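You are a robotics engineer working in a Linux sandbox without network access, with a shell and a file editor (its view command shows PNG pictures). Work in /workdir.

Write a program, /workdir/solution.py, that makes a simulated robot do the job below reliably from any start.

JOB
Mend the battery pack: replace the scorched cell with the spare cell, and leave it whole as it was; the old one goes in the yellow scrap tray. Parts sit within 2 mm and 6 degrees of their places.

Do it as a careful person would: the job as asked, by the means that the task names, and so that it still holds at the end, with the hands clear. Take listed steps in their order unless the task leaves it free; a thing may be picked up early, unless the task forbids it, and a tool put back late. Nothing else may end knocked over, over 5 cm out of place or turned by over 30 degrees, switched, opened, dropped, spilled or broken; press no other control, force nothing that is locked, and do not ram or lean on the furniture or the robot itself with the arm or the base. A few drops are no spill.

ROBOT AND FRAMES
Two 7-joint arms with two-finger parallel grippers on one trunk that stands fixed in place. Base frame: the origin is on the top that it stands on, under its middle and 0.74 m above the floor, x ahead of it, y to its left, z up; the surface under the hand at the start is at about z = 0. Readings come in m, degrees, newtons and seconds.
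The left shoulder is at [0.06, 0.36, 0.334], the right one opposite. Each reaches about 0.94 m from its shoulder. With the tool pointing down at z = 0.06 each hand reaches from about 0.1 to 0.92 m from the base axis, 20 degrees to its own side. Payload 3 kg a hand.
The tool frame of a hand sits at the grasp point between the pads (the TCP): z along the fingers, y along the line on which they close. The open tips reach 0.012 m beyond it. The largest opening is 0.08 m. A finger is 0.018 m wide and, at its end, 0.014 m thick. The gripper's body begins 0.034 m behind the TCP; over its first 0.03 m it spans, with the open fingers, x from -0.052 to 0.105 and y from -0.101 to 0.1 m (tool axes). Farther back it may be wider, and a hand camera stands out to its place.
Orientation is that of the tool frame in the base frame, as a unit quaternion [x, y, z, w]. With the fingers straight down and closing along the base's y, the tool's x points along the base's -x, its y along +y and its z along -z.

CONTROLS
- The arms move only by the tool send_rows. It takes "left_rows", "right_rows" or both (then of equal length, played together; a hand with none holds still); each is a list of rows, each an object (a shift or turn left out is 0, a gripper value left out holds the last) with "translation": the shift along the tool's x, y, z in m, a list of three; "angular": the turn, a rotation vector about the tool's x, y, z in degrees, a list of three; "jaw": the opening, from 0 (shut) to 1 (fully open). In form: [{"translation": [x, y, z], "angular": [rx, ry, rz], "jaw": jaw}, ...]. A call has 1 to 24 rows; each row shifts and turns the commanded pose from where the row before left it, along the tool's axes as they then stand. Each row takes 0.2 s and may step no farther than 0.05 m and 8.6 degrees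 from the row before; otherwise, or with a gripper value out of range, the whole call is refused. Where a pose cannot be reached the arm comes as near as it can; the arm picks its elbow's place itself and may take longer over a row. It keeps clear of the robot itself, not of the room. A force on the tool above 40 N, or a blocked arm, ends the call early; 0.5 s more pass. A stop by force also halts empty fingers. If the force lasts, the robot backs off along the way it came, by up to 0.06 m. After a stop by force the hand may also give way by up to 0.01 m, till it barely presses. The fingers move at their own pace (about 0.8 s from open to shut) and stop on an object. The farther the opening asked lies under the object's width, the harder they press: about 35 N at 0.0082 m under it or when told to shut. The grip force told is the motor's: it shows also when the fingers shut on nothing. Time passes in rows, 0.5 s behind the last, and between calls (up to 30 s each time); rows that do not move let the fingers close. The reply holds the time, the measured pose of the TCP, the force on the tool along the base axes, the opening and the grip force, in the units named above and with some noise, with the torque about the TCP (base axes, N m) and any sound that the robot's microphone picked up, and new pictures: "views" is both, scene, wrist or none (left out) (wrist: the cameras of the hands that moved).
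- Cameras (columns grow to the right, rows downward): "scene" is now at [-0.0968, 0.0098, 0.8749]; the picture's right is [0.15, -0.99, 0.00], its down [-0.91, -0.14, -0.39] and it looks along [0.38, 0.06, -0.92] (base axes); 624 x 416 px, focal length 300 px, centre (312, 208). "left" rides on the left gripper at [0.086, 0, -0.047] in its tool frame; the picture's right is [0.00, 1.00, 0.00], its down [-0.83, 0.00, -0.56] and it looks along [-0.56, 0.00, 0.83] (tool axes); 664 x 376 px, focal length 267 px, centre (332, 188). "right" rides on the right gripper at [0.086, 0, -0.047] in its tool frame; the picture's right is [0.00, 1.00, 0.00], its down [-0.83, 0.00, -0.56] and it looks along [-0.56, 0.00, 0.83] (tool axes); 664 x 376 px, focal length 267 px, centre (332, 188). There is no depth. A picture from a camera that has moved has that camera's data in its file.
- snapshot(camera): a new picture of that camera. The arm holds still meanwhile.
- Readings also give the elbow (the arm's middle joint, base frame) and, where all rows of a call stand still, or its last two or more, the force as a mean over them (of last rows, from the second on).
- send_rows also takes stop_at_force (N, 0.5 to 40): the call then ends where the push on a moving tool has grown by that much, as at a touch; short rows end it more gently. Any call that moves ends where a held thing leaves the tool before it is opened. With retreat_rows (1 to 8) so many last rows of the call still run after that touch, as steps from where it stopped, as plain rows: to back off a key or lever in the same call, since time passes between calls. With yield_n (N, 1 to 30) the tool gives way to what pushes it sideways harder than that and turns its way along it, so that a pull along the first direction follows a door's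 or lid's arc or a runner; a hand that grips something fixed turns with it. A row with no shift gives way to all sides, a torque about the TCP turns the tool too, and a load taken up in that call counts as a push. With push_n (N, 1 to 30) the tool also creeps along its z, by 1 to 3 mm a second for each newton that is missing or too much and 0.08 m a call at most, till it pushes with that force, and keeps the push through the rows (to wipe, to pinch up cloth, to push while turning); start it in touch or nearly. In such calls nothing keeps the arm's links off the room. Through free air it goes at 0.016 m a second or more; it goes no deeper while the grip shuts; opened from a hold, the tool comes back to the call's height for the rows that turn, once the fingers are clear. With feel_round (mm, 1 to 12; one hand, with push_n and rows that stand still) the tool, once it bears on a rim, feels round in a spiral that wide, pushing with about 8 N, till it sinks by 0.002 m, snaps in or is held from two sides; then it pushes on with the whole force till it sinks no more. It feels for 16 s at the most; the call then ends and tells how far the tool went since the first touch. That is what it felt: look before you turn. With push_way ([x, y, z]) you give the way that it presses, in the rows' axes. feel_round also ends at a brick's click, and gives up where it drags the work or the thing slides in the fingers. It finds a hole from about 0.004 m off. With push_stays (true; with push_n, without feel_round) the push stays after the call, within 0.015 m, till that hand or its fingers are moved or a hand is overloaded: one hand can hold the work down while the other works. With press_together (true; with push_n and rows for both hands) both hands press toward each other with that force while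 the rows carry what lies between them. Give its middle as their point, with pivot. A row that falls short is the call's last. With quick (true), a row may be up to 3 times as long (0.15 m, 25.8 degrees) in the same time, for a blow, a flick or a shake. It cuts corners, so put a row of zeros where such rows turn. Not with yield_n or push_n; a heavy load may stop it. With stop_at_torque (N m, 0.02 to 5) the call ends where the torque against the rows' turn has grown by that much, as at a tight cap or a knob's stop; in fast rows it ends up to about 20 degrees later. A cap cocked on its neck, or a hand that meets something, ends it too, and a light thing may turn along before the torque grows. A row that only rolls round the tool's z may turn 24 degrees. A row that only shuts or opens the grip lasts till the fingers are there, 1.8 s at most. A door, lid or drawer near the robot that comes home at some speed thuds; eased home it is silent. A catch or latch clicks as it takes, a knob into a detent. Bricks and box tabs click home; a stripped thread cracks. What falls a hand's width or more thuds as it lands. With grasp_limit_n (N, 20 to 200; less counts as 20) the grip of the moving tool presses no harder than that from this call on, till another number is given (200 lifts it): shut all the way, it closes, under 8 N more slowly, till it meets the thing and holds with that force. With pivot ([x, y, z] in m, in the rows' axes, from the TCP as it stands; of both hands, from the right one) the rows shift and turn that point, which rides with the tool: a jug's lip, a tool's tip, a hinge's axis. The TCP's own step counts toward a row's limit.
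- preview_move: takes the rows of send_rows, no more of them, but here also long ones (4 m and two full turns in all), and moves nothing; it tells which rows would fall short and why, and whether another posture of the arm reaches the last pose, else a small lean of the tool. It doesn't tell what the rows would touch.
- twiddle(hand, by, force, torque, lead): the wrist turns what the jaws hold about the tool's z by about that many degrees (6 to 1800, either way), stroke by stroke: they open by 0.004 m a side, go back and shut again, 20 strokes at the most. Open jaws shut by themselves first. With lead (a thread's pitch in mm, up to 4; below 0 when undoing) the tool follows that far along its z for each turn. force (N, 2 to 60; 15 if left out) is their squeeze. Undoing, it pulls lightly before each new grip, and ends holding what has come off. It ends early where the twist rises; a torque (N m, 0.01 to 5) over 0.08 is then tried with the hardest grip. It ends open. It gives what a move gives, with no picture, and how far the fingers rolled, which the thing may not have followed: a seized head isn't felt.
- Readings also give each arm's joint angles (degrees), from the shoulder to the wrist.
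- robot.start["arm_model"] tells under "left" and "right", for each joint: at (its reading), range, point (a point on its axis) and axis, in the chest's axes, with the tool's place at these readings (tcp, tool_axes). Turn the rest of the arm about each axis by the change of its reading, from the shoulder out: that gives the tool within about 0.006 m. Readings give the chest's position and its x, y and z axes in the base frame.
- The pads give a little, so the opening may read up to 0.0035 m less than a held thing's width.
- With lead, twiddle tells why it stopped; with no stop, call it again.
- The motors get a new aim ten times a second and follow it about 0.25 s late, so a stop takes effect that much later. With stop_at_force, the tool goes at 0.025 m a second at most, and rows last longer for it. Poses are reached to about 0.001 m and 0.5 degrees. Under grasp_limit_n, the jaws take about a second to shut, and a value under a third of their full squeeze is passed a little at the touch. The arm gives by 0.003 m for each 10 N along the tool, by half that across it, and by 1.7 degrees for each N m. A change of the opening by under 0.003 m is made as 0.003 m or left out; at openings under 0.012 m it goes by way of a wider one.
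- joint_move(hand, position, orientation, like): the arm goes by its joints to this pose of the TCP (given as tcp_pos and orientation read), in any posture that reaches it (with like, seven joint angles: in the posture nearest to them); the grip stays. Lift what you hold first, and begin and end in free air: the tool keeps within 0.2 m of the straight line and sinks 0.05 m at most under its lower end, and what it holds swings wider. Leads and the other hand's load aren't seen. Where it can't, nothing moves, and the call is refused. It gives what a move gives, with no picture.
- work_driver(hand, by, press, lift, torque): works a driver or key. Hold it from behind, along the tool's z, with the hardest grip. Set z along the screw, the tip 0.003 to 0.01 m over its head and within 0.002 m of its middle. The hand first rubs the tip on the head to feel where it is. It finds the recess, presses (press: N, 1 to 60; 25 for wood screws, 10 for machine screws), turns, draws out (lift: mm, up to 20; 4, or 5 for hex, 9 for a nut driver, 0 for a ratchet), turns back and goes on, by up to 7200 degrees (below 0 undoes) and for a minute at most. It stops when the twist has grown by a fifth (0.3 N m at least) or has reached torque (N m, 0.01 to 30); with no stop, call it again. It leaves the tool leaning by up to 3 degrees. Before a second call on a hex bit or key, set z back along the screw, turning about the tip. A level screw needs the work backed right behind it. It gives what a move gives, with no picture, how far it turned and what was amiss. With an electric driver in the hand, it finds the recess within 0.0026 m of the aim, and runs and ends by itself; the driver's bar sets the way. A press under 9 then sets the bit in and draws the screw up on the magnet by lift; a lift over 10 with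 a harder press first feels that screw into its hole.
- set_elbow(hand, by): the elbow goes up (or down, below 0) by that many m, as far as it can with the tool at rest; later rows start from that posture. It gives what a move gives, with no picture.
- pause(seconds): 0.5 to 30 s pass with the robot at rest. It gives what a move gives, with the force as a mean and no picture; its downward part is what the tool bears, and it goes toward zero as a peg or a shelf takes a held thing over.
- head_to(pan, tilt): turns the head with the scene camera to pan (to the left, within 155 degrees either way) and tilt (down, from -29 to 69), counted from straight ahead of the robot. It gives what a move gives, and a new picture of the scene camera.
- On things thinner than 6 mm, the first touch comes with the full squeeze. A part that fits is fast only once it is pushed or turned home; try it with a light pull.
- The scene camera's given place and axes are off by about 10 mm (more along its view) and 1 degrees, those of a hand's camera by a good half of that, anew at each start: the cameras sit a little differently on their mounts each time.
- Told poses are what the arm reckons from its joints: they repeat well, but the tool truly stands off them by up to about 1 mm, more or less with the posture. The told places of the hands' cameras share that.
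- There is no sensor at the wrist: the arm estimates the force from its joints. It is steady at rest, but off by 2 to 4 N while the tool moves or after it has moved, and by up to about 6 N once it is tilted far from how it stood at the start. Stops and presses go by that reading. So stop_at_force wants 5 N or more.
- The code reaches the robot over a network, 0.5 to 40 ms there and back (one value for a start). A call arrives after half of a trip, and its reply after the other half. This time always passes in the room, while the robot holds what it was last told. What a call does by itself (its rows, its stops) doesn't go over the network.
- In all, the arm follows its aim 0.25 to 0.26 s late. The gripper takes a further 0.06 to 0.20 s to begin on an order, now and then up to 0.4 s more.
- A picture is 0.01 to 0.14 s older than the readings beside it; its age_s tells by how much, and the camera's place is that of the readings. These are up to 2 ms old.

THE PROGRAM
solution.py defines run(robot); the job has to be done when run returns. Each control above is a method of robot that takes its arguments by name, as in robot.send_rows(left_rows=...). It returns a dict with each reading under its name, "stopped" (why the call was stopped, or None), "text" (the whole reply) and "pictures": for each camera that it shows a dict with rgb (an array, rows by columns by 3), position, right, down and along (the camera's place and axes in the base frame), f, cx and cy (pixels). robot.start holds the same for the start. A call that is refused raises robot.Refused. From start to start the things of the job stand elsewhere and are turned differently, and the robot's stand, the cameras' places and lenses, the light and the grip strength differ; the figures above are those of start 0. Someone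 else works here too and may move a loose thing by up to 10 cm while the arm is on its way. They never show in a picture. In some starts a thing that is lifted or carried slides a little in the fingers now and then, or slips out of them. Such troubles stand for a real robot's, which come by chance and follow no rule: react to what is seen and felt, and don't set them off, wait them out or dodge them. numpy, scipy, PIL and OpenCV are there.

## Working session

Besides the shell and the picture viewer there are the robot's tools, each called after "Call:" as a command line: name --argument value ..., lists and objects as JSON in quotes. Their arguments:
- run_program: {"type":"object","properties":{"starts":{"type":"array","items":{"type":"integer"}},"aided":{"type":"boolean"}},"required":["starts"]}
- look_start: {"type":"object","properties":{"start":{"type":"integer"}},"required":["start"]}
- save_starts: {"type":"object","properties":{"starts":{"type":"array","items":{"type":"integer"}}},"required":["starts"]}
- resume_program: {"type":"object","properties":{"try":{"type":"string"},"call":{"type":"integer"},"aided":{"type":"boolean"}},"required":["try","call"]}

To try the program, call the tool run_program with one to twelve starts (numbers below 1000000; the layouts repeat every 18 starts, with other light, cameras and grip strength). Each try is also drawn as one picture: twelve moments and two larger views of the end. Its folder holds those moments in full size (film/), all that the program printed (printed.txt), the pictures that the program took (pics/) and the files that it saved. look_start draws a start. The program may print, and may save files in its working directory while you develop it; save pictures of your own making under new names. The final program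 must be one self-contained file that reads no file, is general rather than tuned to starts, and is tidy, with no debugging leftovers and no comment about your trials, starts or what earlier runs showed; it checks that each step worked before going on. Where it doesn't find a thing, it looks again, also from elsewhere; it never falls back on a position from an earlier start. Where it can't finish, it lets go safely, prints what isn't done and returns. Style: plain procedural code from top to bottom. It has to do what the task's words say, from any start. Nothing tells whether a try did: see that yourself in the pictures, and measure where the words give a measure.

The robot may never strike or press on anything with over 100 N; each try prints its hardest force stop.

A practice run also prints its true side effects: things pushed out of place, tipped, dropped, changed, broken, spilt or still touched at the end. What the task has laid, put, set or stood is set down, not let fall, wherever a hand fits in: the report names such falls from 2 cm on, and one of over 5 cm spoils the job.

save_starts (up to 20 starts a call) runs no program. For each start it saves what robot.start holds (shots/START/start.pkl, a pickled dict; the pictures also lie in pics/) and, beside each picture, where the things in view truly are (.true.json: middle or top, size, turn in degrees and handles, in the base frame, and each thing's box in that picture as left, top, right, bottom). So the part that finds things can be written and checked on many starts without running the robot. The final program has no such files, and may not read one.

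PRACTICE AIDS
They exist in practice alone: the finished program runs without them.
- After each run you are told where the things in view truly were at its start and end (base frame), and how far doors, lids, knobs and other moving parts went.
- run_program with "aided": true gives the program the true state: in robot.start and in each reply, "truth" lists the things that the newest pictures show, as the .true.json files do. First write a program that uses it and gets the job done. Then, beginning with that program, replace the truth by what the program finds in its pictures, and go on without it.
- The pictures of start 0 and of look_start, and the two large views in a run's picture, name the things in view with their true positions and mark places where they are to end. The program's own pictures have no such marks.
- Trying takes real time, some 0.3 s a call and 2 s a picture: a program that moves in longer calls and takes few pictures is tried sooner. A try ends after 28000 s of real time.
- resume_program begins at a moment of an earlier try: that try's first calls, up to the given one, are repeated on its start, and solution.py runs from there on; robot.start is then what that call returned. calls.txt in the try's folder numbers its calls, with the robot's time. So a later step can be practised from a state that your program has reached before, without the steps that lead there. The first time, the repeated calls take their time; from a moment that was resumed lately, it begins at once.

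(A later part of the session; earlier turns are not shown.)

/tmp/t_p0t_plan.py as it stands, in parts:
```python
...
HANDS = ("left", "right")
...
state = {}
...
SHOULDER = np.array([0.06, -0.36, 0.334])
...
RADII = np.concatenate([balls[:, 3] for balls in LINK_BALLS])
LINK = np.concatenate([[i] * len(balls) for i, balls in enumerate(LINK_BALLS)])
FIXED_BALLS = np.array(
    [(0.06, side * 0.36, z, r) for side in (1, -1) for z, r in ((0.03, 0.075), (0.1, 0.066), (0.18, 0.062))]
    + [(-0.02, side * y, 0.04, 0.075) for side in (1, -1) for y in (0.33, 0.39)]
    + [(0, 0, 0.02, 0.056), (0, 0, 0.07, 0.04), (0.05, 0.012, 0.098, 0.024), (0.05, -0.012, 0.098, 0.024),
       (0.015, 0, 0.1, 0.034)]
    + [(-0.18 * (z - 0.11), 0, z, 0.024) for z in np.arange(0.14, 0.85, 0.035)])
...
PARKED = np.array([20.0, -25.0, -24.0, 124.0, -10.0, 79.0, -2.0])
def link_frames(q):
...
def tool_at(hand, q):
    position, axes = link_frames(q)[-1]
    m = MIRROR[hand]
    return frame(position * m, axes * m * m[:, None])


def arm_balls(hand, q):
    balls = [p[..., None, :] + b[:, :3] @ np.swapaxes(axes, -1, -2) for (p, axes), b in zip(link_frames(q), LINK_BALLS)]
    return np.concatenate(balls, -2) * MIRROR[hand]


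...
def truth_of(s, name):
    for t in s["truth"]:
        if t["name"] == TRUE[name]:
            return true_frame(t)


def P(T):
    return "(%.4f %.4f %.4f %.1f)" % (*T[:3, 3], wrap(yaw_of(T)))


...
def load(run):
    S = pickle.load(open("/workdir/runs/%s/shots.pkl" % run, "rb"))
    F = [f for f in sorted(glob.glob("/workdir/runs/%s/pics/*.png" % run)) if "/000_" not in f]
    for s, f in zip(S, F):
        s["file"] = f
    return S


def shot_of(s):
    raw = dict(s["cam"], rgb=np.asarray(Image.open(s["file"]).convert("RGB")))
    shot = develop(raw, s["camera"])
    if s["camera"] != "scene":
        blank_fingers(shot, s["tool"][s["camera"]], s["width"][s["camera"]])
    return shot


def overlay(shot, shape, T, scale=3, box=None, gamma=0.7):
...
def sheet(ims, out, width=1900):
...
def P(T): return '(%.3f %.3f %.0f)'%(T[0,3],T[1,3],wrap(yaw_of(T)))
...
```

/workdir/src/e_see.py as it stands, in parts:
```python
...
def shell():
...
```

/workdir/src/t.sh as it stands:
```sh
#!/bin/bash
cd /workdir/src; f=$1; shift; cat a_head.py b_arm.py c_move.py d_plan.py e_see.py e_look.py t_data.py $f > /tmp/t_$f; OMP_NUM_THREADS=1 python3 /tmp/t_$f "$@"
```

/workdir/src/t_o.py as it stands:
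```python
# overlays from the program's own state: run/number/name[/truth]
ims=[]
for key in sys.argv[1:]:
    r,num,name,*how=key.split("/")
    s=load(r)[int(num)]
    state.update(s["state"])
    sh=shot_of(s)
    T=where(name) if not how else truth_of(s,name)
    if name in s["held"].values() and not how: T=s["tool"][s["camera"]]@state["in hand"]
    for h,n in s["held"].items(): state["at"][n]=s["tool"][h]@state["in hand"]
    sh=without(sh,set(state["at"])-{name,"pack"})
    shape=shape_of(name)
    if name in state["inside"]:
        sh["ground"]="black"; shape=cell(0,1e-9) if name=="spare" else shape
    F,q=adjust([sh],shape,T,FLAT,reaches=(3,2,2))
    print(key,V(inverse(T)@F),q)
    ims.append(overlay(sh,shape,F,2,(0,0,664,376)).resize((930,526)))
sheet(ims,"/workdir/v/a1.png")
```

```bash
cd /workdir/runs; sed -n '/STEP take_cover_off/,/STEP put_spare/p' 020_start66/log.txt | grep -v "leaflet\|survey" | cut -c1-200 | sed -n 8,50p; grep -B5 "met something over the cover" 020_start66/log.txt | cut -c1-200
```

```text
[  80.7] grip left pack 0.0337 30.7 [ 1.  -1.   3.2] (0.2655 0.0581 0.0243 -113.2)
[  81.8] holding down (0.2280 -0.0324 0.0225 67.0) [-1.9 -2.2 16.3]
[  82.7] pulling (0.2659 0.0581 0.0248 -113.3) [ 0.   1.  -2.7] [-2.  -1.8 13. ]
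[  83.7]    >> send_rows heard: pop
[  83.7] pulling (0.2654 0.0580 0.0285 -113.2) [-1.5  1.5  2.1] [-2.9  1.  12.3]
[  96.7]    >> joint_move stopped (left hand): the held thing left the tool; the commanded pose is now the measured one
[  96.7] jm left from [ 10.  15.  39. 164.  -4.   1. -62.] like [ 37.  21.  20. 144.  -1.  15. -55.] got [ 30.  20.  25. 147.  -2.  13. -57.] (0.2903 -0.0268 0.0552 -112.7) other [ 18. -25. -22. 124. 
[  96.7] TROUBLE the left arm did not get through (stopped (left hand): the held thing left the tool; the commanded pose is now the measured one)
[  96.7] STEP take_cover_off
[ 107.8] STEP take_board_off
[ 107.8] move aside board right (0.0000 0.0000 0.0132 0.0) to (0.2100 0.1000 0.0000 -113.4) 0.014
[ 117.8] see #17 right above board : pack q 0.93 (0.2742 0.0791 0.0001 -113.5) d [0.6 1.1 0.1 | -0.0 -0.0 -0.1] err [0.2 -0.8 -0.4 | -0.0 -0.0 -0.5] tilt 0 
[ 120.6] see #18 right close board : pack q 0.77 (0.2744 0.0795 0.0006 -113.4) d [-0.4 0.1 0.6 | -0.3 0.1 0.1] err [-0.2 -0.7 0.1 | -0.3 0.1 -0.4] tilt 0 
[ 125.7] grip right board 0.0139 31.4 [-1.5  0.2  4.8] (0.2747 0.0800 0.0368 -113.4)
[ 128.5] see #19 right carry board : board q 0.86 (0.2089 0.0999 0.0403 -113.9) d [0.5 -1.3 0.6 | -0.0 0.2 -0.7] err [1.0 -1.9 -0.2 | 0.0 0.0 0.1] tilt 2 
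[ 133.6]    >> send_rows stopped in row 16 (right hand): the force on the tool changed by as much as was asked; the commanded pose now lies on the row's line, as far along as the tool got
[ 133.6] set down board (0.2118 0.1007 0.0156 -112.8) goal (0.2115 0.1006 0.0152 -112.7) [-0.4  0.   1.8] True
[ 136.5] STEP scrap_old_cell
[ 138.0] see #20 right above pack : pack q 0.84 (0.2736 0.0796 0.0007 -114.3) d [0.2 -0.9 0.7 | -0.1 0.1 -0.9] err [-0.4 -0.6 0.2 | -0.1 0.1 -0.3] tilt 0 
[ 138.0] blue shares [1.   0.   0.99]
[ 138.0] plan scorched right (0.0000 0.0000 0.0178 0.0) (0.3100 0.3365 0.0040 -73.3) 0.028
[ 140.5] see #21 right above scorched : pack q 0.93 (0.2731 0.0795 0.0006 -114.3) d [0.3 -0.4 0.6 | -0.1 0.1 -0.0] err [-0.1 -1.0 0.1 | -0.1 0.1 -0.3] tilt 0 
[ 142.7] see #22 right close scorched : pack q 0.83 (0.2738 0.0799 0.0012 -114.3) d [-0.7 0.5 1.2 | -0.0 0.3 0.0] err [-0.7 -0.5 0.7 | -0.0 0.3 -0.3] tilt 0 
[ 146.0]    >> send_rows stopped in row 7 (right hand): the force on the tool changed by as much as was asked; the commanded pose now lies on the row's line, as far along as the tool got
[ 146.0] TROUBLE the right hand met something over the scorched
[ 146.0] STEP scrap_old_cell
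[ 156.9] plan scorched right (0.0000 0.0000 0.0178 -180.0) (0.3101 0.3365 0.0040 -73.4) 0.028
[ 162.8] see #24 right above scorched : pack q 0.86 (0.2730 0.0789 -0.0000 -114.1) d [0.7 1.2 -0.0 | 0.0 -0.0 -0.0] err [0.5 -0.9 -0.5 | 0.0 -0.0 -0.1] tilt 0 
[ 165.0] see #25 right close scorched : pack q 0.64 (0.2729 0.0797 -0.0001 -114.1) d [-0.7 -0.4 -0.1 | 0.0 -0.0 -0.1] err [-0.2 -1.3 -0.6 | 0.0 -0.0 -0.1] tilt 0 
[ 168.7]    >> send_rows stopped in row 7 (right hand): the force on the tool changed by as much as was asked; the commanded pose now lies on the row's line, as far along as the tool got
[ 168.7] TROUBLE the right hand met something over the scorched
[ 168.7] STEP scrap_old_cell
[ 175.7] plan scorched right (0.0000 0.0000 0.0178 0.0) (0.3097 0.3360 0.0040 -73.2) 0.028
[ 185.7] see #27 right above scorched : pack q 0.87 (0.2735 0.0795 0.0006 -114.2) d [-0.6 1.2 0.6 | -0.0 0.1 -0.2] err [-0.3 -0.7 0.1 | -0.0 0.1 -0.2] tilt 0 
[ 188.3] see #28 right close scorched : pack q 0.77 (0.2732 0.0791 0.0005 -114.2) d [0.4 -0.1 0.5 | -0.1 -0.0 0.1] err [0.2 -0.8 -0.0 | -0.1 -0.0 -0.2] tilt 0 
[ 192.0]    >> send_rows stopped in row 8 (right hand): the force on the tool changed by as much as was asked; the commanded pose now lies on the row's line, as far along as the tool got
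[ 192.0] TROUBLE the right hand met something over the scorched
[ 192.0] STEP scrap_old_cell
[ 202.9] plan scorched right (0.0000 0.0000 0.0178 -180.0) (0.3099 0.3350 0.0040 -73.2) 0.028
[ 208.8] see #30 right above scorched : pack q 0.87 (0.2728 0.0791 0.0002 -114.2) d [0.3 0.6 0.2 | 0.0 -0.0 -0.2] err [0.4 -1.1 -0.3 | 0.0 -0.0 -0.2] tilt 0 
[ 211.2] see #31 right close scorched : pack q 0.64 (0.2728 0.0790 -0.0002 -114.1) d [0.1 0.0 -0.2 | -0.0 -0.1 0.1] err [0.5 -1.1 -0.7 | -0.0 -0.1 -0.1] tilt 0 
[ 216.7] grip right scorched 0.0167 31.2 [-0.7  0.1  0.5] (0.2726 0.0794 0.0205 65.9)
[ 221.3] see #32 right carry scorched : scorched q 0.79 (0.3085 0.3357 0.0401 -73.5) d [-1.0 -1.6 0.4 | 0.1 -1.2 -0.1] err [-1.1 -1.3 0.1 | 0.1 -1.1 -0.5] tilt 5 
[ 293.5] STEP put_cover_on
[ 293.5] plan cover right (0.0000 0.0000 0.0170 0.0) (0.2717 0.0790 0.0080 -114.1) 0.028
[ 297.4] see #45 right above cover : cover q 0.62 (0.3008 0.0131 0.0018 -110.9) d [0.1 -0.5 1.8 | 0.0 0.0 -0.5] err [0.7 -2.1 -0.7 | 0.0 0.0 0.1] tilt 7 
[ 299.1] see #46 right close cover : cover q 0.56 (0.3010 0.0128 0.0017 -110.8) d [0.2 0.4 1.7 | 0.0 0.1 0.0] err [0.9 -1.7 -0.8 | 0.0 0.1 0.2] tilt 7 
[ 302.5]    >> send_rows stopped in row 9 (right hand): the force on the tool changed by as much as was asked; the commanded pose now lies on the row's line, as far along as the tool got
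[ 302.5] TROUBLE the right hand met something over the cover
```

```bash
cd /workdir/runs; grep -h -A1 "REFUSED" 020_start7[046]/log.txt | cut -c1-420 | head -14; grep -h "scorched : tray\|plan scorched" 020_*/log.txt | cut -c1-190
```

```text
[ 195.9] REFUSED right (0.2686 0.2544 0.0579 -76.8) (0.2118 0.2461 0.0581 -165.3) [  45.   44.   28.  102.  -30.   41. -194.] [  61.   39.   15.  108.  -16.   38. -109.] it found no way there; nothing moved
[ 200.6]    >> send_rows right hand out of reach, approached as far as the arm can: row 3 (row 3: the arm would meet the robot's body; short by 0.002 m and 4.0 degrees)
--
[ 274.2] REFUSED right (0.2117 0.2553 0.0581 -164.2) (0.1710 0.2567 0.0585 105.6) [  62.   40.   15.  105.  -15.   39. -110.] [ 80.  37.   0. 109.  -0.  34. -26.] it found no way there; nothing moved
[ 280.3]    >> send_rows right hand out of reach, approached as far as the arm can: row 2 (row 2: the arm would meet the robot's body; short by 0.002 m and 4.0 degrees)
--
[ 158.7] REFUSED right (0.2380 0.2024 0.0576 -101.1) (0.2356 0.2942 0.0578 -78.1) [  64.   33.    8.  117.   -8.   31. -181.] [  61.   45.   16.   95.  -17.   42. -197.] it found no way there; nothing moved
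[ 160.7]    >> send_rows right hand out of reach, approached as far as the arm can: row 7 (row 7: the arm would meet the robot's body; short by 0.01 m and 2.0 degrees)
--
[ 161.6] REFUSED right (0.2357 0.2839 0.0581 -80.7) (0.1422 0.1822 0.0577 -112.7) [  63.   43.   13.   98.  -14.   40. -196.] [  81.   28.    0.  127.    0.   26. -166.] it found no way there; nothing moved
[ 163.4]    >> send_rows right hand out of reach, approached as far as the arm can: row 1 (row 1: the arm would meet the robot's body; short by 0.014 m and 3.0 degrees)
--
[ 201.0] REFUSED right (0.1692 0.1773 0.0572 73.3) (0.2357 0.2948 0.0576 102.1) [ 77.  28.   2. 127.  -1.  26.   6.] [ 64.  45.  13.  95. -13.  41. -19.] it found no way there; nothing moved
[ 203.3]    >> send_rows right hand out of reach, approached as far as the arm can: row 1 (row 1: the arm would meet the robot's body; short by 0.009 m and 2.0 degrees)
[ 138.0] plan scorched right (0.0000 0.0000 0.0178 0.0) (0.3100 0.3365 0.0040 -73.3) 0.028
[ 156.9] plan scorched right (0.0000 0.0000 0.0178 -180.0) (0.3101 0.3365 0.0040 -73.4) 0.028
[ 175.7] plan scorched right (0.0000 0.0000 0.0178 0.0) (0.3097 0.3360 0.0040 -73.2) 0.028
[ 202.9] plan scorched right (0.0000 0.0000 0.0178 -180.0) (0.3099 0.3350 0.0040 -73.2) 0.028
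[ 221.3] see #32 right carry scorched : tray q 0.64 (0.3081 0.3460 -0.0007 -73.2) d [-11.0 1.4 -0.7 | -0.0 0.1 0.1] err [-9.7 -1.2 -1.2 | -0.0 0.1 -0.2] tilt 0 
[ 165.7] plan scorched right (0.0000 0.0000 0.0178 0.0) (0.3809 0.0860 0.0040 -34.3) 0.028
[ 187.6] see #26 right carry scorched : tray q 0.53 (0.3881 0.0853 0.0001 -35.1) d [6.4 3.5 0.1 | 0.0 -0.0 -0.8] err [-7.2 -0.3 -0.4 | 0.0 0.0 178.9] tilt 0 
[ 167.4] plan scorched right (0.0000 0.0000 0.0178 -180.0) (0.2292 0.3272 0.0040 5.3) 0.028
[ 162.9] plan scorched right (0.0000 0.0000 0.0178 -180.0) (0.1898 0.1714 0.0040 -85.4) 0.028
[ 184.2] see #26 right carry scorched : tray q 0.63 (0.1922 0.1829 -0.0001 -85.6) d [-11.2 3.3 -0.1 | 0.0 0.1 -0.3] err [-6.9 -0.2 -0.6 | 0.0 0.1 -0.6] tilt 0 
[ 140.1] plan scorched right (0.0000 0.0000 0.0178 -180.0) (0.1753 0.2407 0.0040 -76.1) 0.028
[ 161.7] see #23 right carry scorched : tray q 0.43 (0.1691 0.2742 -0.0000 -76.3) d [-15.9 2.0 -0.0 | 0.0 0.0 -0.3] err [-13.7 -0.6 -0.5 | 0.0 0.0 -0.3] tilt 0 
[ 176.6] plan scorched right (-0.0150 0.0000 0.0178 0.0) (0.1709 0.2577 0.0040 103.8) 0.028
[ 218.7] plan scorched right (0.0150 0.0000 0.0178 -180.0) (0.1710 0.2574 0.0040 -76.3) 0.028
[ 235.6] see #32 right carry scorched : tray q 0.46 (0.1690 0.2738 0.0001 -76.5) d [-16.4 2.0 0.1 | 0.0 0.0 -0.2] err [-13.4 -0.8 -0.4 | 0.0 0.0 -0.5] tilt 0 MOVED
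[ 236.7] see #33 right carry scorched : tray q 0.42 (0.1696 0.2730 -0.0001 -76.3) d [0.9 0.3 -0.1 | 0.0 0.0 0.2] err [-12.5 -0.4 -0.6 | 0.0 0.0 -0.3] tilt 0 
[ 252.1] plan scorched right (0.0000 0.0000 0.0178 0.0) (0.1710 0.2567 0.0040 105.6) 0.028
[ 280.3] see #38 right carry scorched : tray q 0.48 (0.1706 0.2677 0.0002 -75.7) d [-10.7 2.6 0.2 | 0.0 0.0 -1.3] err [-7.1 -0.7 -0.3 | 0.0 0.0 0.3] tilt 0 
[ 128.7] plan scorched right (0.0000 0.0000 0.0178 -180.0) (0.3425 0.2493 0.0040 -69.4) 0.028
[ 149.7] see #23 right carry scorched : tray q 0.64 (0.3384 0.2599 -0.0001 -69.2) d [-11.3 -0.1 -0.1 | -0.0 0.1 0.2] err [-8.0 1.4 -0.6 | -0.0 0.1 -0.2] tilt 0 
[ 137.8] plan scorched right (0.0000 0.0000 0.0178 0.0) (0.2174 0.2152 0.0040 -106.0) 0.028
[ 143.5] plan scorched right (0.0000 0.0000 0.0178 0.0) (0.2356 0.2942 0.0040 -78.1) 0.028
[ 183.0] plan scorched right (0.0000 0.0000 0.0178 -180.0) (0.2357 0.2948 0.0040 -77.9) 0.028
[ 269.3] plan scorched right (0.0000 0.0000 0.0178 90.0) (0.2359 0.2950 0.0040 -78.1) 0.028
[ 291.6] see #33 right carry scorched : tray q 0.36 (0.2356 0.2982 -0.0009 -77.7) d [-3.2 0.4 -0.9 | 0.0 -0.0 0.4] err [0.3 -2.5 -1.4 | 0.0 -0.0 0.3] tilt 0 
[ 142.4] plan scorched right (0.0000 0.0000 0.0178 -180.0) (0.2065 0.3050 0.0040 -6.8) 0.028
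[ 163.3] see #23 right carry scorched : tray q 0.33 (0.2087 0.3073 -0.0002 -97.2) d [-2.5 1.9 -0.2 | 0.0 0.1 -0.4] err [-0.3 -0.3 -0.7 | 0.0 0.1 -0.2] tilt 0 
[ 160.0] plan scorched right (0.0000 0.0000 0.0178 0.0) (0.3142 0.2628 0.0040 -92.4) 0.028
[ 175.0] see #26 right carry scorched : tray q 0.62 (0.3146 0.2543 -0.0016 -92.5) d [8.5 0.7 -1.6 | 0.0 -0.1 -0.1] err [7.6 1.8 -2.1 | 0.0 -0.1 -0.5] tilt 0 
[ 129.6] plan scorched right (0.0000 0.0000 0.0178 0.0) (0.3474 0.1744 0.0040 -89.9) 0.028
[ 145.3] see #23 right carry scorched : tray q 0.77 (0.3492 0.1750 -0.0005 -90.2) d [-0.6 1.8 -0.5 | 0.0 0.1 -0.3] err [3.0 0.2 -1.0 | 0.0 0.1 -0.2] tilt 0 
```

```bash
cd /workdir/runs; grep -h " jm " 020_start7[046]/log.txt | cut -c1-330 | sed 's/  */ /g' | head -6; cd ../src; cat > t_b.py <<'E'
state["leaflet"]=None
def feats(q):
    F=link_frames(np.array(q,float)); el,wr,tcp=F[2][0],F[3][0],F[5][0]
    col=np.array([0.06,0.36])
    top=tcp-0.207*F[5][1][:,2]
    fore=np.linspace(el,wr,20); up=np.linspace(SHOULDER,el,20)
    return np.array([np.linalg.norm(wr[:2]-col),np.linalg.norm(top[:2]-col),np.linalg.norm(fore[:,:2],axis=1).min(),np.linalg.norm(el[:2]),el[2],wr[2],q[0],q[1]])
rows=[]
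for f in glob.glob("/workdir/runs/0[12]*/shots.pkl"):
    for s in pickle.load(open(f,"rb")) or []:
        for h in HANDS: rows.append(feats(s["joints"][h]))
rows=np.array(rows)
print("wrist-col top-col fore-axis elbow-axis elz wrz q1 q2")
for k in (0,2): print(rows[np.argsort(rows[:,k])[:40:5]].round(3))
print("blocked")
for q in ([63,43,13,98,-14,40,-196],[53,48,28,96,-28,43,-100],[61,39,15,108,-16,38,-109],[80,37,0,109,0,34,-26],[61,45,16,95,-17,42,-197]): print(feats(q).round(3))
E
./t.sh t_b.py
```

```text
[ 200.6] jm right from [ 45. 44. 28. 102. -30. 41. -194.] like [ 61. 39. 15. 108. -16. 38. -109.] got [ 56. 41. 19. 105. -20. 39. -145.] (0.2331 0.2502 0.0553 -127.9) other [ 18. -25. -23. 124. -9. 79. -3.] [-0.5 -0.4 -1.2] gap 0.030
[ 160.7] jm right from [ 64. 33. 8. 117. -8. 31. -181.] like [ 61. 45. 16. 95. -17. 42. -197.] got [ 63. 43. 13. 98. -14. 40. -196.] (0.2355 0.2839 0.0578 -80.7) other [ 20. -25. -24. 124. -10. 79. -2.] [ 0.4 0.6 -1.4] gap 0.035
[ 163.4] jm right from [ 63. 43. 13. 98. -14. 40. -196.] like [ 81. 28. 0. 127. 0. 26. -166.] got [ 63. 43. 13. 98. -14. 40. -196.] (0.2357 0.2839 0.0580 -80.7) other [ 20. -25. -24. 124. -10. 79. -2.] [ 0.5 0.7 -1.3] gap 0.035
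[ 203.3] jm right from [ 77. 28. 2. 127. -1. 26. 6.] like [ 64. 45. 13. 95. -13. 41. -19.] got [ 72. 36. 5. 110. -5. 34. -9.] (0.1966 0.2448 0.0552 89.4) other [ 20. -25. -24. 124. -10. 79. -2.] [ 0.7 -0.8 0. ] gap 0.031
[ 166.3] jm right from [ 53. 48. 28. 95. -30. 44. -76.] like [ 65. 37. 15. 111. -15. 36. -84.] got [ 53. 48. 28. 96. -30. 44. -76.] (0.2058 0.2978 0.0577 170.8) other [ 18. -25. -23. 124. -9. 79. -3.] [ 0.4 -0.8 1. ] gap 0.038
[ 168.8] jm right from [ 53. 48. 28. 96. -30. 44. -76.] like [ 65. 37. 15. 110. -15. 37. -83.] got [ 53. 48. 28. 96. -30. 44. -76.] (0.2057 0.2978 0.0576 170.8) other [ 18. -25. -23. 124. -9. 79. -3.] [ 0.3 -0.8 0.9] gap 0.038
wrist-col top-col fore-axis elbow-axis elz wrz q1 q2
[[ 0.192  0.159  0.206  0.221  0.461  0.291 54.    54.3  ]
 [ 0.204  0.159  0.18   0.196  0.495  0.265 62.5   46.3  ]
 [ 0.217  0.158  0.134  0.16   0.535  0.265 76.5   37.3  ]
 [ 0.226  0.164  0.125  0.156  0.545  0.266 79.5   35.1  ]
 [ 0.23   0.225  0.097  0.107  0.514  0.295 98.5   43.6  ]
 [ 0.242  0.251  0.177  0.177  0.443  0.263 70.5   55.9  ]
 [ 0.244  0.251  0.177  0.177  0.45   0.265 70.7   54.5  ]
 [ 0.259  0.183  0.12   0.168  0.565  0.261 78.7   30.4  ]]
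[[  0.23    0.225   0.097   0.107   0.514   0.295  98.5    43.6  ]
 [  0.278   0.197   0.109   0.185   0.592   0.292  81.     23.1  ]
 [  0.274   0.194   0.111   0.173   0.577   0.265  80.     27.3  ]
 [  0.252   0.25    0.118   0.123   0.513   0.264  91.3    43.1  ]
 [  0.259   0.183   0.123   0.182   0.581   0.292  77.1    26.3  ]
 [  0.286   0.21    0.126   0.192   0.592   0.292  77.9    23.2  ]
 [  0.287   0.211   0.128   0.176   0.572   0.255  77.7    28.5  ]
 [  0.316   0.298   0.132   0.18    0.602   0.367 114.7    23.3  ]]
blocked
[ 0.231  0.19   0.185  0.199  0.51   0.271 63.    43.   ]
[ 0.213  0.158  0.203  0.228  0.491  0.263 53.    48.   ]
[ 0.248  0.191  0.184  0.207  0.529  0.261 61.    39.   ]
[ 0.211  0.149  0.122  0.15   0.537  0.265 80.    37.   ]
[ 0.225  0.185  0.19   0.204  0.501  0.271 61.    45.   ]
```

```bash
cd /workdir/src; cat > t_b.py <<'E'
state["leaflet"]=None
print(tool_at("left",PARKED).round(3), [p.round(3) for p,_ in link_frames(PARKED)])
L=arm_balls("left",PARKED)
for q in ([63,43,13,98,-14,40,-196],[53,48,28,96,-30,44,-76],[56,41,19,105,-20,39,-145],[72,36,5,110,-5,34,-9],[61,39,15,108,-16,38,-109],[80,37,0,109,0,34,-26],[62,40,15,105,-15,39,-110],[45,44,28,102,-30,41,-194],[77,28,2,127,-1,26,6]):
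    B=arm_balls("right",np.array(q,float))
    D=np.linalg.norm(B[:,None]-L,axis=-1)-RADII[:,None]-RADII
    i,j=np.unravel_index(D.argmin(),D.shape)
    E=np.linalg.norm(B[:,None]-FIXED_BALLS[:,:3],axis=-1)-RADII[:,None]-FIXED_BALLS[:,3]
    E[LINK<1]=1
    a,b=np.unravel_index(E.argmin(),E.shape)
    print(q,"other %.3f"%D.min(),LINK[i],i,B[i].round(2),LINK[j],j,L[j].round(2),"fixed %.3f"%E.min(),LINK[a],FIXED_BALLS[b].round(2))
E
./t.sh t_b.py
```

```text
[[-0.999  0.033  0.004  0.491]
 [ 0.033  0.999 -0.001  0.429]
 [-0.004 -0.001 -1.     0.454]
 [ 0.     0.     0.     1.   ]] [array([ 0.06 , -0.36 ,  0.334]), array([ 0.06 , -0.36 ,  0.334]), array([ 0.01 , -0.414,  0.652]), array([ 0.403, -0.429,  0.66 ]), array([ 0.403, -0.429,  0.66 ]), array([ 0.491, -0.429,  0.454])]
[63, 43, 13, 98, -14, 40, -196] other 0.042 3 15 [0.15 0.21 0.27] 0 2 [0.05 0.33 0.25] fixed 0.035 5 [0.06 0.36 0.1  0.07]
[53, 48, 28, 96, -30, 44, -76] other 0.039 3 15 [0.13 0.2  0.26] 0 2 [0.05 0.33 0.25] fixed 0.037 5 [0.06 0.36 0.1  0.07]
[56, 41, 19, 105, -20, 39, -145] other 0.071 3 15 [0.15 0.17 0.26] 0 1 [0.04 0.3  0.33] fixed 0.031 5 [0.06 0.36 0.1  0.07]
[72, 36, 5, 110, -5, 34, -9] other 0.044 3 15 [0.11 0.17 0.27] 0 1 [0.04 0.3  0.33] fixed 0.031 5 [0.06 0.36 0.1  0.07]
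[61, 39, 15, 108, -16, 38, -109] other 0.064 3 15 [0.13 0.17 0.26] 0 1 [0.04 0.3  0.33] fixed 0.042 5 [0.06 0.36 0.1  0.07]
[80, 37, 0, 109, 0, 34, -26] other 0.026 4 19 [0.17 0.26 0.25] 0 2 [0.05 0.33 0.25] fixed 0.030 5 [0.06 0.36 0.1  0.07]
[62, 40, 15, 105, -15, 39, -110] other 0.049 3 15 [0.13 0.18 0.27] 0 1 [0.04 0.3  0.33] fixed 0.034 5 [0.06 0.36 0.1  0.07]
[45, 44, 28, 102, -30, 41, -194] other 0.100 3 15 [0.19 0.17 0.27] 0 1 [0.04 0.3  0.33] fixed 0.087 1 [ 0.06 -0.36  0.18  0.06]
[77, 28, 2, 127, -1, 26, 6] other 0.070 4 18 [0.16 0.18 0.3 ] 0 1 [0.04 0.3  0.33] fixed 0.055 3 [-0.04  0.    0.35  0.02]
```

```bash
cd /workdir/src; cat > t_b.py <<'E'
rows=[]
for f in glob.glob("/workdir/runs/0[12]*/shots.pkl"):
    for s in pickle.load(open(f,"rb")) or []:
        for h in HANDS:
            B=arm_balls("right",s["joints"][h])
            E=(np.linalg.norm(B[:,None]-FIXED_BALLS[:,:3],axis=-1)-RADII[:,None]-FIXED_BALLS[:,3])[LINK>=2]
            y=FIXED_BALLS[:,1]
            rows.append([E[:,y<-0.2].min(),E[:,y>0.2].min(),E[:,(abs(y)<0.2)&(FIXED_BALLS[:,2]<0.13)].min(),E[:,(abs(y)<0.2)&(FIXED_BALLS[:,2]>0.13)].min()])
print("own other foot mast"); print(np.sort(rows,0)[:24:2].round(3).T)
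E
./t.sh t_b.py; cd ../runs; grep -h "robot's body\|other arm\|REFUSED" 01[0-9]*/log.txt 01*/printed.txt 00*/printed.txt 2>/dev/null| cut -c1-260 | head
```

```text
own other foot mast
[[0.116 0.119 0.119 0.122 0.123 0.123 0.123 0.123 0.124 0.124 0.125 0.125]
 [0.035 0.036 0.037 0.038 0.039 0.04  0.04  0.04  0.041 0.042 0.043 0.044]
 [0.007 0.013 0.013 0.015 0.018 0.02  0.021 0.023 0.023 0.023 0.023 0.026]
 [0.02  0.024 0.026 0.027 0.028 0.029 0.029 0.03  0.03  0.031 0.031 0.032]]
[ 127.1] REFUSED right (0.2456 0.0936 0.0582 -128.0) (0.2380 0.2990 0.0583 -78.0) [  68.   22.   -0.  138.    1.   20. -165.] [  66.   45.   10.   94.  -10.   41. -201.] gaps [0.095 0.108 0.09  0.065 0.045 0.028]
[ 128.8] REFUSED right (0.2247 0.1829 0.0587 -106.6) (0.2380 0.2990 0.0583 -78.0) [  71.   30.    2.  123.   -1.   28. -180.] [  66.   45.   10.   94.  -10.   41. -201.] gaps [0.082 0.066 0.053 0.042 0.035 0.028]
[ 128.8] REFUSED right (0.2247 0.1829 0.0587 -106.6) (0.2239 0.2839 0.0583 -78.0) [  71.   30.    2.  123.   -1.   28. -180.] [  67.   42.    9.   99.  -10.   39. -200.] gaps [0.082 0.068 0.056 0.045 0.037 0.03 ]
[ 128.8] REFUSED right (0.2247 0.1829 0.0587 -106.6) (0.2380 0.2990 0.0583 -78.0) [  71.   30.    2.  123.   -1.   28. -180.] [  66.   45.   10.   94.  -10.   41. -201.] gaps [0.082 0.066 0.053 0.042 0.035 0.028]
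[ 157.8] REFUSED right (0.1310 0.1985 0.0571 -107.0) (0.1945 0.2237 0.0565 -107.0) [  82.   30.    1.  124.   -2.   27. -169.] [  77.   34.    0.  116.   -0.   31. -176.] gaps [0.028 0.033 0.032 0.03  0.03  0.031]
[ 159.6] REFUSED right (0.1704 0.1918 0.0566 -106.9) (0.2380 0.2990 0.0576 -78.0) [  75.   30.    3.  124.   -4.   27. -172.] [  67.   45.    9.   94.  -10.   41. -201.] gaps [0.051 0.038 0.028 0.023 0.024 0.027]
[ 161.1] REFUSED right (0.1991 0.2252 0.0569 -99.8) (0.2380 0.2990 0.0576 -78.0) [  76.   34.    0.  115.   -1.   31. -183.] [  67.   45.    9.   94.  -10.   41. -201.] gaps [0.038 0.032 0.027 0.026 0.027 0.028]
[ 161.1] REFUSED right (0.1991 0.2252 0.0569 -99.8) (0.2380 0.2990 0.0576 -78.0) [  76.   34.    0.  115.   -1.   31. -183.] [  67.   45.    9.   94.  -10.   41. -201.] gaps [0.038 0.032 0.027 0.026 0.027 0.028]
[ 163.5]    >> send_rows right hand out of reach, approached as far as the arm can: row 4 (row 4: the arm would meet the robot's body; short by 0.005 m and 0.0 degrees)
[ 163.5] REFUSED right (0.1480 0.2065 0.0575 -99.8) (0.1298 0.1999 0.0576 -100.0) [  79.   30.    2.  121.   -2.   28. -177.] [  83.   30.   -0.  123.    0.   27. -177.] gaps [0.035 0.033 0.03  0.028 0.026 0.024]
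```

```bash
cd /workdir/runs; grep -n "14[2-6]\.[0-9]" 020_start66/calls.txt | cut -c1-300; sed -n '/STEP put_spare/,/STEP put_board/p' 020_start67/log.txt | cut -c1-200 | head -12;  sed -n '/STEP put_cover/,$p' 020_start67/log.txt | cut -c1-190 | head -50
```

```text
91:91 142.7 s send_rows
92:92 142.7 s snapshot
93:93 144.1 s send_rows
94:94 146.0 s send_rows
95:95 146.9 s send_rows
[ 196.8] STEP put_spare_in
[ 196.8] move aside spare left (0.0000 0.0000 0.0155 0.0) to (0.3700 -0.1400 0.0000 155.1) 0.014
[ 208.7] see #29 left above spare : spare q 0.89 (0.1618 -0.1513 -0.0007 79.1) d [-2.9 52.4 -0.7 | -0.0 -0.0 -76.0] err [4.6 1.3 -0.7 | 0.0 -0.0 2.1] tilt 123 MOVED
[ 211.3] see #30 left above spare : spare q 0.90 (0.1588 -0.1717 -0.0004 76.8) d [-20.6 -0.9 -0.4 | -0.0 -0.0 -2.3] err [0.3 0.3 -0.4 | -0.0 -0.0 -0.2] tilt 118 MOVED
[ 212.6] see #31 left above spare : spare q 0.88 (0.1587 -0.1723 -0.0003 76.7) d [-0.6 -0.1 -0.3 | -0.0 -0.0 -0.1] err [-0.3 0.2 -0.3 | -0.0 -0.0 -0.3] tilt 118 
[ 214.1]    >> send_rows left hand out of reach, approached as far as the arm can: row 4 (row 4: the arm would meet the robot's body; short by 0.009 m and 0.0 degrees)
[ 214.9]    >> send_rows left hand out of reach, approached as far as the arm can: row 1 (row 1: the arm would meet the robot's body; short by 0.008 m and 0.0 degrees)
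[ 215.6]    >> send_rows left hand out of reach, approached as far as the arm can: row 1 (row 1: the arm would meet the robot's body; short by 0.008 m and 0.0 degrees)
[ 216.3]    >> send_rows left hand out of reach, approached as far as the arm can: row 1 (row 1: the arm would meet the robot's body; short by 0.008 m and 0.0 degrees)
[ 216.3] TROUBLE the left hand does not reach its place
[ 216.3] STEP put_spare_in
[ 228.1] leaflet (0.5225 0.0625 0.0000 -91.6) 0.68 None
[ 317.0] STEP put_cover_on
[ 317.0] plan cover right (0.0000 0.0000 0.0170 0.0) (0.2334 0.1006 0.0080 -103.0) 0.028
[ 326.5] see #46 right above cover : cover q 0.97 (0.3688 -0.0387 -0.0003 -31.9) d [-1.7 1.7 -0.3 | 0.0 0.2 0.1] err [-0.3 0.2 -0.8 | 0.0 0.2 0.1] tilt 0 
[ 328.2] see #47 right close cover : cover q 0.91 (0.3687 -0.0389 -0.0009 -31.9) d [-0.0 -0.3 -0.9 | 0.0 0.1 -0.0] err [-0.3 -0.1 -1.4 | 0.0 0.1 0.1] tilt 0 
[ 333.5] grip right cover 0.0335 39.1 [ 0.7  1.8 -0.5] (0.3689 -0.0388 0.0172 -31.9)
[ 342.6] see #48 right carry cover : cover q 0.65 (0.3092 0.1342 0.0395 -103.5) d [0.3 1.0 -0.6 | -0.1 -0.1 -0.2] err [-0.2 0.2 -0.0 | -0.1 -0.2 -0.5] tilt 0 
[ 342.6] see #48 right carry cover : pack q 0.75 (0.2335 0.1010 0.0001 -103.1) d [-0.4 0.1 0.1 | -0.0 0.3 -0.1] err [-0.1 0.5 -0.4 | -0.0 0.3 -0.1] tilt 0 
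[ 351.6]    >> send_rows stopped in row 11 (right hand): the force on the tool changed by as much as was asked; the commanded pose now lies on the row's line, as far along as the tool got
[ 351.6] put in cover (0.2328 0.1003 0.0354 -102.8) left 0.0096 [-0.1  2.  -1.3] True
[ 354.8] see #50 right carry cover : cover q 0.66 (0.3082 0.1371 0.0393 -103.5) d [-1.3 0.1 0.4 | -0.0 5.0 -0.1] err [-1.2 -0.0 -0.2 | -0.2 4.5 -0.6] tilt 4 
[ 354.8] see #50 right carry cover : pack q 0.76 (0.2335 0.1018 0.0001 -103.1) d [-0.9 -0.2 0.1 | -0.0 0.3 0.0] err [-0.9 0.3 -0.4 | -0.0 0.3 -0.1] tilt 0 
[ 362.5]    >> send_rows stopped in row 4 (right hand): the force on the tool changed by as much as was asked; the commanded pose now lies on the row's line, as far along as the tool got
[ 362.5] put in cover (0.2329 0.1029 0.0482 -102.8) left 0.0227 [ 0.6  1.6 -1.1] True
[ 365.2] see #52 right carry cover : cover q 0.68 (0.3082 0.1354 0.0401 -103.2) d [-0.1 -0.3 -0.4 | 0.0 0.1 -0.1] err [0.5 0.3 -0.4 | 0.3 0.2 -0.2] tilt 0 
[ 365.2] see #52 right carry cover : pack q 0.87 (0.2340 0.1018 0.0001 -103.0) d [-0.2 0.4 0.1 | 0.1 0.3 0.0] err [-1.0 0.8 -0.4 | 0.1 0.3 -0.0] tilt 0 
[ 373.0]    >> send_rows stopped in row 4 (right hand): the force on the tool changed by as much as was asked; the commanded pose now lies on the row's line, as far along as the tool got
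[ 373.0] put in cover (0.2337 0.1024 0.0468 -102.8) left 0.0210 [-0.4 -0.2 -0.8] True
[ 374.1] TROUBLE the cover does not go into its place
[ 374.1] STEP put_cover_on
[ 376.8] see #54 right carry cover : cover q 0.78 (0.1494 0.0999 0.0408 -102.9) d [-0.4 0.1 0.2 | -0.1 0.2 -0.0] err [0.3 -0.6 -0.7 | -0.1 0.2 0.1] tilt 0 
[ 381.6] set down cover (0.1491 0.1002 0.0176 -102.6) goal (0.1493 0.1002 0.0176 -102.8) [-0.4  0.6  0.5] False
[ 391.8] leaflet (0.5225 0.0650 0.0000 -92.4) 0.68 None
[ 391.8] see #55 right survey : pack q 0.87 (0.2348 0.1000 -0.0008 -103.1)  err [1.5 2.2 -1.3 | -0.1 -0.1 -0.1] tilt 0 
[ 391.8] see #55 right survey : cover q 1.00 (0.1517 0.0988 -0.0000 -102.9)  err [0.8 1.9 -0.5 | -0.1 -0.0 0.1] tilt 0 
[ 391.8] see #55 right survey : tray q 0.95 (0.3805 0.0858 -0.0002 -34.1)  err [-0.5 3.5 -0.7 | -0.0 0.0 179.9] tilt 0 
[ 391.8] plan cover right (0.0000 0.0000 0.0170 -180.0) (0.2348 0.1000 0.0080 -103.1) 0.028
[ 397.3] see #56 right above cover : cover q 0.95 (0.1495 0.0999 0.0002 -103.0) d [-0.5 -2.4 0.2 | 0.0 -0.1 -0.1] err [0.2 -0.5 -0.3 | 0.0 -0.1 0.0] tilt 0 
[ 399.0] see #57 right close cover : cover q 1.00 (0.1491 0.1000 -0.0002 -102.9) d [-0.0 -0.3 -0.2 | -0.0 0.1 0.0] err [0.2 -0.8 -0.7 | -0.0 0.1 0.1] tilt 0 
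[ 404.3] grip right cover 0.0335 38.7 [-0.2  1.2 -0.1] (0.1493 0.0997 0.0174 77.2)
[ 408.9] see #58 right carry cover : cover q 0.79 (0.2873 0.0364 0.0396 -103.1) d [-0.5 0.0 -0.2 | -0.0 0.3 -0.1] err [-0.2 -0.8 0.1 | -0.1 0.2 -0.1] tilt 0 
[ 408.9] see #58 right carry cover : pack q 0.75 (0.2331 0.1016 -0.0000 -102.9) d [-1.2 -2.1 -0.0 | -0.0 -0.1 0.2] err [0.3 0.2 -0.5 | -0.0 -0.1 0.1] tilt 0 
[ 419.4] put in cover (0.2326 0.1008 0.0269 77.1) left 0.0013 [-0.4  2.2  1.5] False
[ 420.3] press (0.2326 0.1007 0.0266 77.2) [-0.7  0.3  5. ]
[ 421.2] press (0.2328 0.1011 0.0265 77.2) [-0.5  0.9  9.4]
[ 422.1] press (0.2329 0.1012 0.0264 77.2) [-1.5 -1.2 14.5]
[ 423.0] press (0.2332 0.1011 0.0264 77.1) [-1.9 -2.3 17.3]
[ 423.9] press (0.2332 0.1012 0.0263 77.1) [-2.4 -3.3 19.8]
[ 424.8]    >> send_rows heard: snap
[ 424.8] press (0.2328 0.1011 0.0254 77.2) [-4.2 -5.1 21.3]
[ 428.6] see #60 right check cover : pack q 1.00 (0.2331 0.1013 0.0000 -103.1) d [0.3 0.1 0.0 | -0.0 0.1 -0.2] err [-0.1 -1.0 -0.5 | -0.0 0.1 -0.1] tilt 0 
[ 428.6] sits cover 0.79 [0.1 0.0 0.0 | 0.0 0.0 -0.0] [0.0001 0.     0.    ]
[ 428.6] see #60 right check cover : cover q 0.79 (0.2331 0.1012 0.0080 -103.1) d [0.1 0.0 0.0 | 0.0 0.0 -0.0] err [-0.0 -0.9 -0.5 | 0.0 0.0 -0.1] tilt 0 
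[ 428.6] STEP put_pack_back
[ 428.6] plan pack right (0.0000 0.0000 0.0150 0.0) (0.2023 0.0989 0.0000 -102.2) 0.028
[ 435.3] see #61 right above pack : pack q 0.96 (0.2337 0.1016 0.0002 -103.1) d [-0.4 0.5 0.2 | -0.0 0.1 0.0] err [-0.5 -0.4 -0.3 | -0.0 0.1 -0.1] tilt 0 
[ 437.1] see #62 right close pack : pack q 0.98 (0.2334 0.1013 -0.0001 -103.1) d [0.3 -0.2 -0.1 | 0.0 0.1 -0.0] err [-0.2 -0.6 -0.6 | 0.0 0.1 -0.1] tilt 0 
[ 443.3] grip right pack 0.0335 38.9 [-0.4  2.  -0.5] (0.2335 0.1012 0.0149 -103.1)
[ 446.6] see #63 right carry pack : pack q 0.78 (0.2026 0.0991 0.0401 -102.3) d [0.2 0.6 -0.1 | -0.2 0.1 -0.1] err [0.0 -0.4 -0.4 | -0.2 0.1 -0.3] tilt 0 
[ 451.4] set down pack (0.2016 0.0993 0.0150 -102.2) goal (0.2018 0.0992 0.0150 -102.1) [ 0.1  1.8 -3.5] False
[ 454.2] see #64 right back : pack q 0.96 (0.2026 0.0994 0.0000 -102.3) d [-0.5 0.4 0.0 | -0.0 0.0 -0.0] err [0.7 -0.2 -0.5 | -0.0 0.0 -0.3] tilt 0 
```

```bash
cd /workdir/src; sed -i 's/shape=cell(0,1e-9) if name=="spare" else shape/shape=cell(0,1e-9) if name=="spare" else shape/' t_o.py; ./t.sh t_o.py 020_start70/23/tray/truth 020_start76/23/tray/truth 020_start66/45/cover 020_start66/32/tray/truth
```

```text
020_start70/23/tray/truth [ 0.55 -0.7   0.    0.    0.    1.22] 0.21579765395152098
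020_start76/23/tray/truth [-0.71  0.98  0.    0.    0.   -0.1 ] 0.2804905492885021
020_start66/45/cover [ 0.8  -0.62  0.    0.    0.   -0.32] 0.5287195626131975
020_start66/32/tray/truth [ 0.38 -0.62  0.    0.    0.    0.08] 0.17888239341919948
```

View /workdir/v/a1.png

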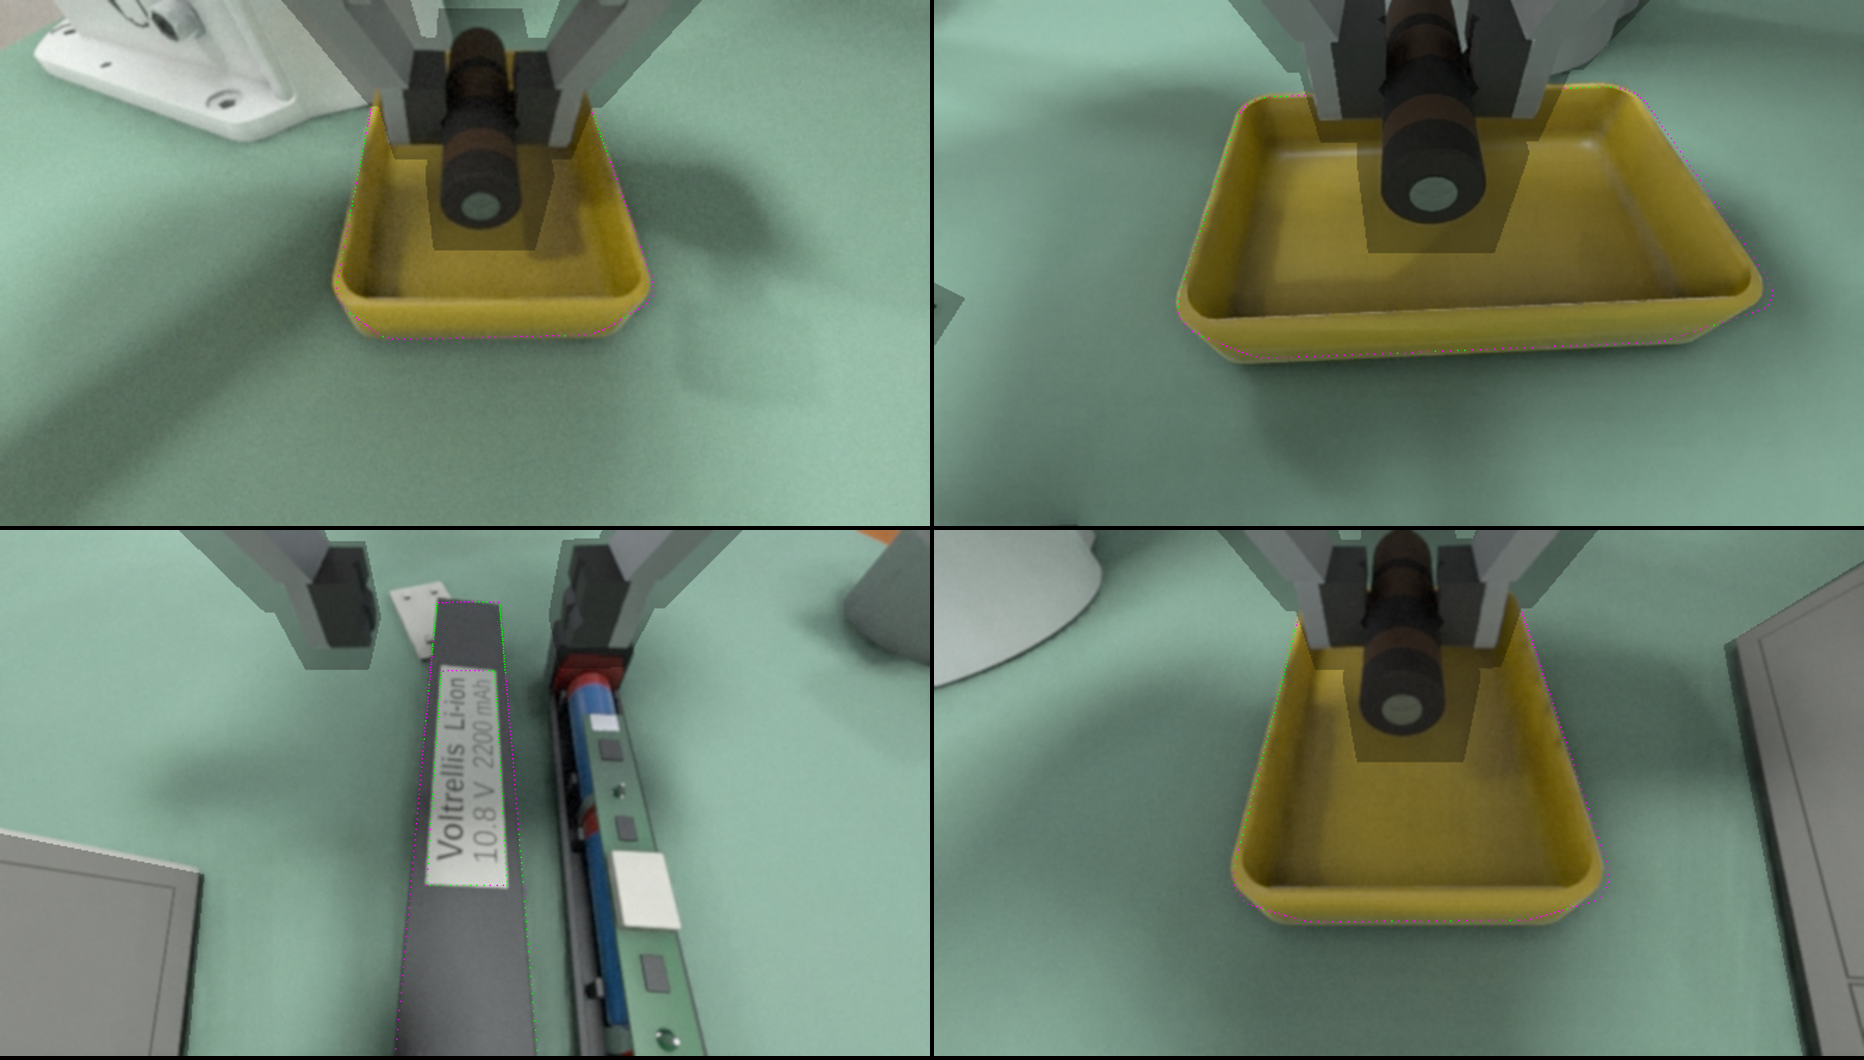

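```bash
cd /workdir/src; cat > t_b.py <<'E'
S=load("020_start67")
ims=[]
for n in (48,49,51,53,59):
    s=S[n]; state.update(s["state"])
    c,p=truth_of(s,"cover"),truth_of(s,"pack")
    print(n,s["tag"],P(s["tool"]["right"]),s["joints"]["right"].round(), "held est",P(s["tool"]["right"]@state["in hand"]),"true",c is not None and P(c),"pack est",P(state["at"]["pack"]),"true",p is not None and P(p))
    if n>48:
        sh=shot_of(s); ims.append(overlay(sh,shell(),state["at"]["pack"],4,(232,120,432,376)).resize((470,600)))
sheet(ims,"/workdir/v/a1.png")
E
./t.sh t_b.py
```

```text
48 carry cover (0.3085 0.1346 0.0573 -103.3) [  59.   28.    4.  126.   -4.   26. -191.] held est (0.3083 0.1347 0.0401 -103.4) true (0.3090 0.1340 0.0395 -103.0) pack est (0.2334 0.1006 0.0000 -103.0) true (0.2330 0.1010 0.0005 -103.0)
49 over cover (0.2328 0.1011 0.0578 -102.8) [  65.   22.    4.  138.   -4.   20. -185.] held est (0.2335 0.1007 0.0400 -103.0) true (0.2340 0.1010 0.0405 -103.0) pack est (0.2335 0.1009 0.0000 -103.1) true (0.2330 0.1010 0.0005 -103.0)
51 over cover (0.2323 0.1033 0.0570 -102.9) [  64.   23.    5.  134.   -6.   29. -183.] held est (0.2330 0.1025 0.0395 -103.2) true (0.2330 0.1030 0.0395 -103.0) pack est (0.2335 0.1017 0.0000 -103.1) true (0.2330 0.1010 0.0005 -103.0)
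53 over cover (0.2330 0.1024 0.0577 -102.8) [  63.   23.    6.  134.   -7.   28. -182.] held est (0.2335 0.1018 0.0399 -103.2) true (0.2340 0.1020 0.0405 -103.0) pack est (0.2340 0.1017 0.0000 -103.0) true (0.2330 0.1010 0.0005 -103.0)
59 over cover (0.2333 0.1010 0.0570 77.1) [ 69.  22.   0. 138.  -0.  21.  -7.] held est (0.2333 0.1018 0.0394 -103.1) true (0.2340 0.1010 0.0395 -103.0) pack est (0.2331 0.1016 0.0000 -102.9) true (0.2330 0.1020 0.0005 -103.0)
```

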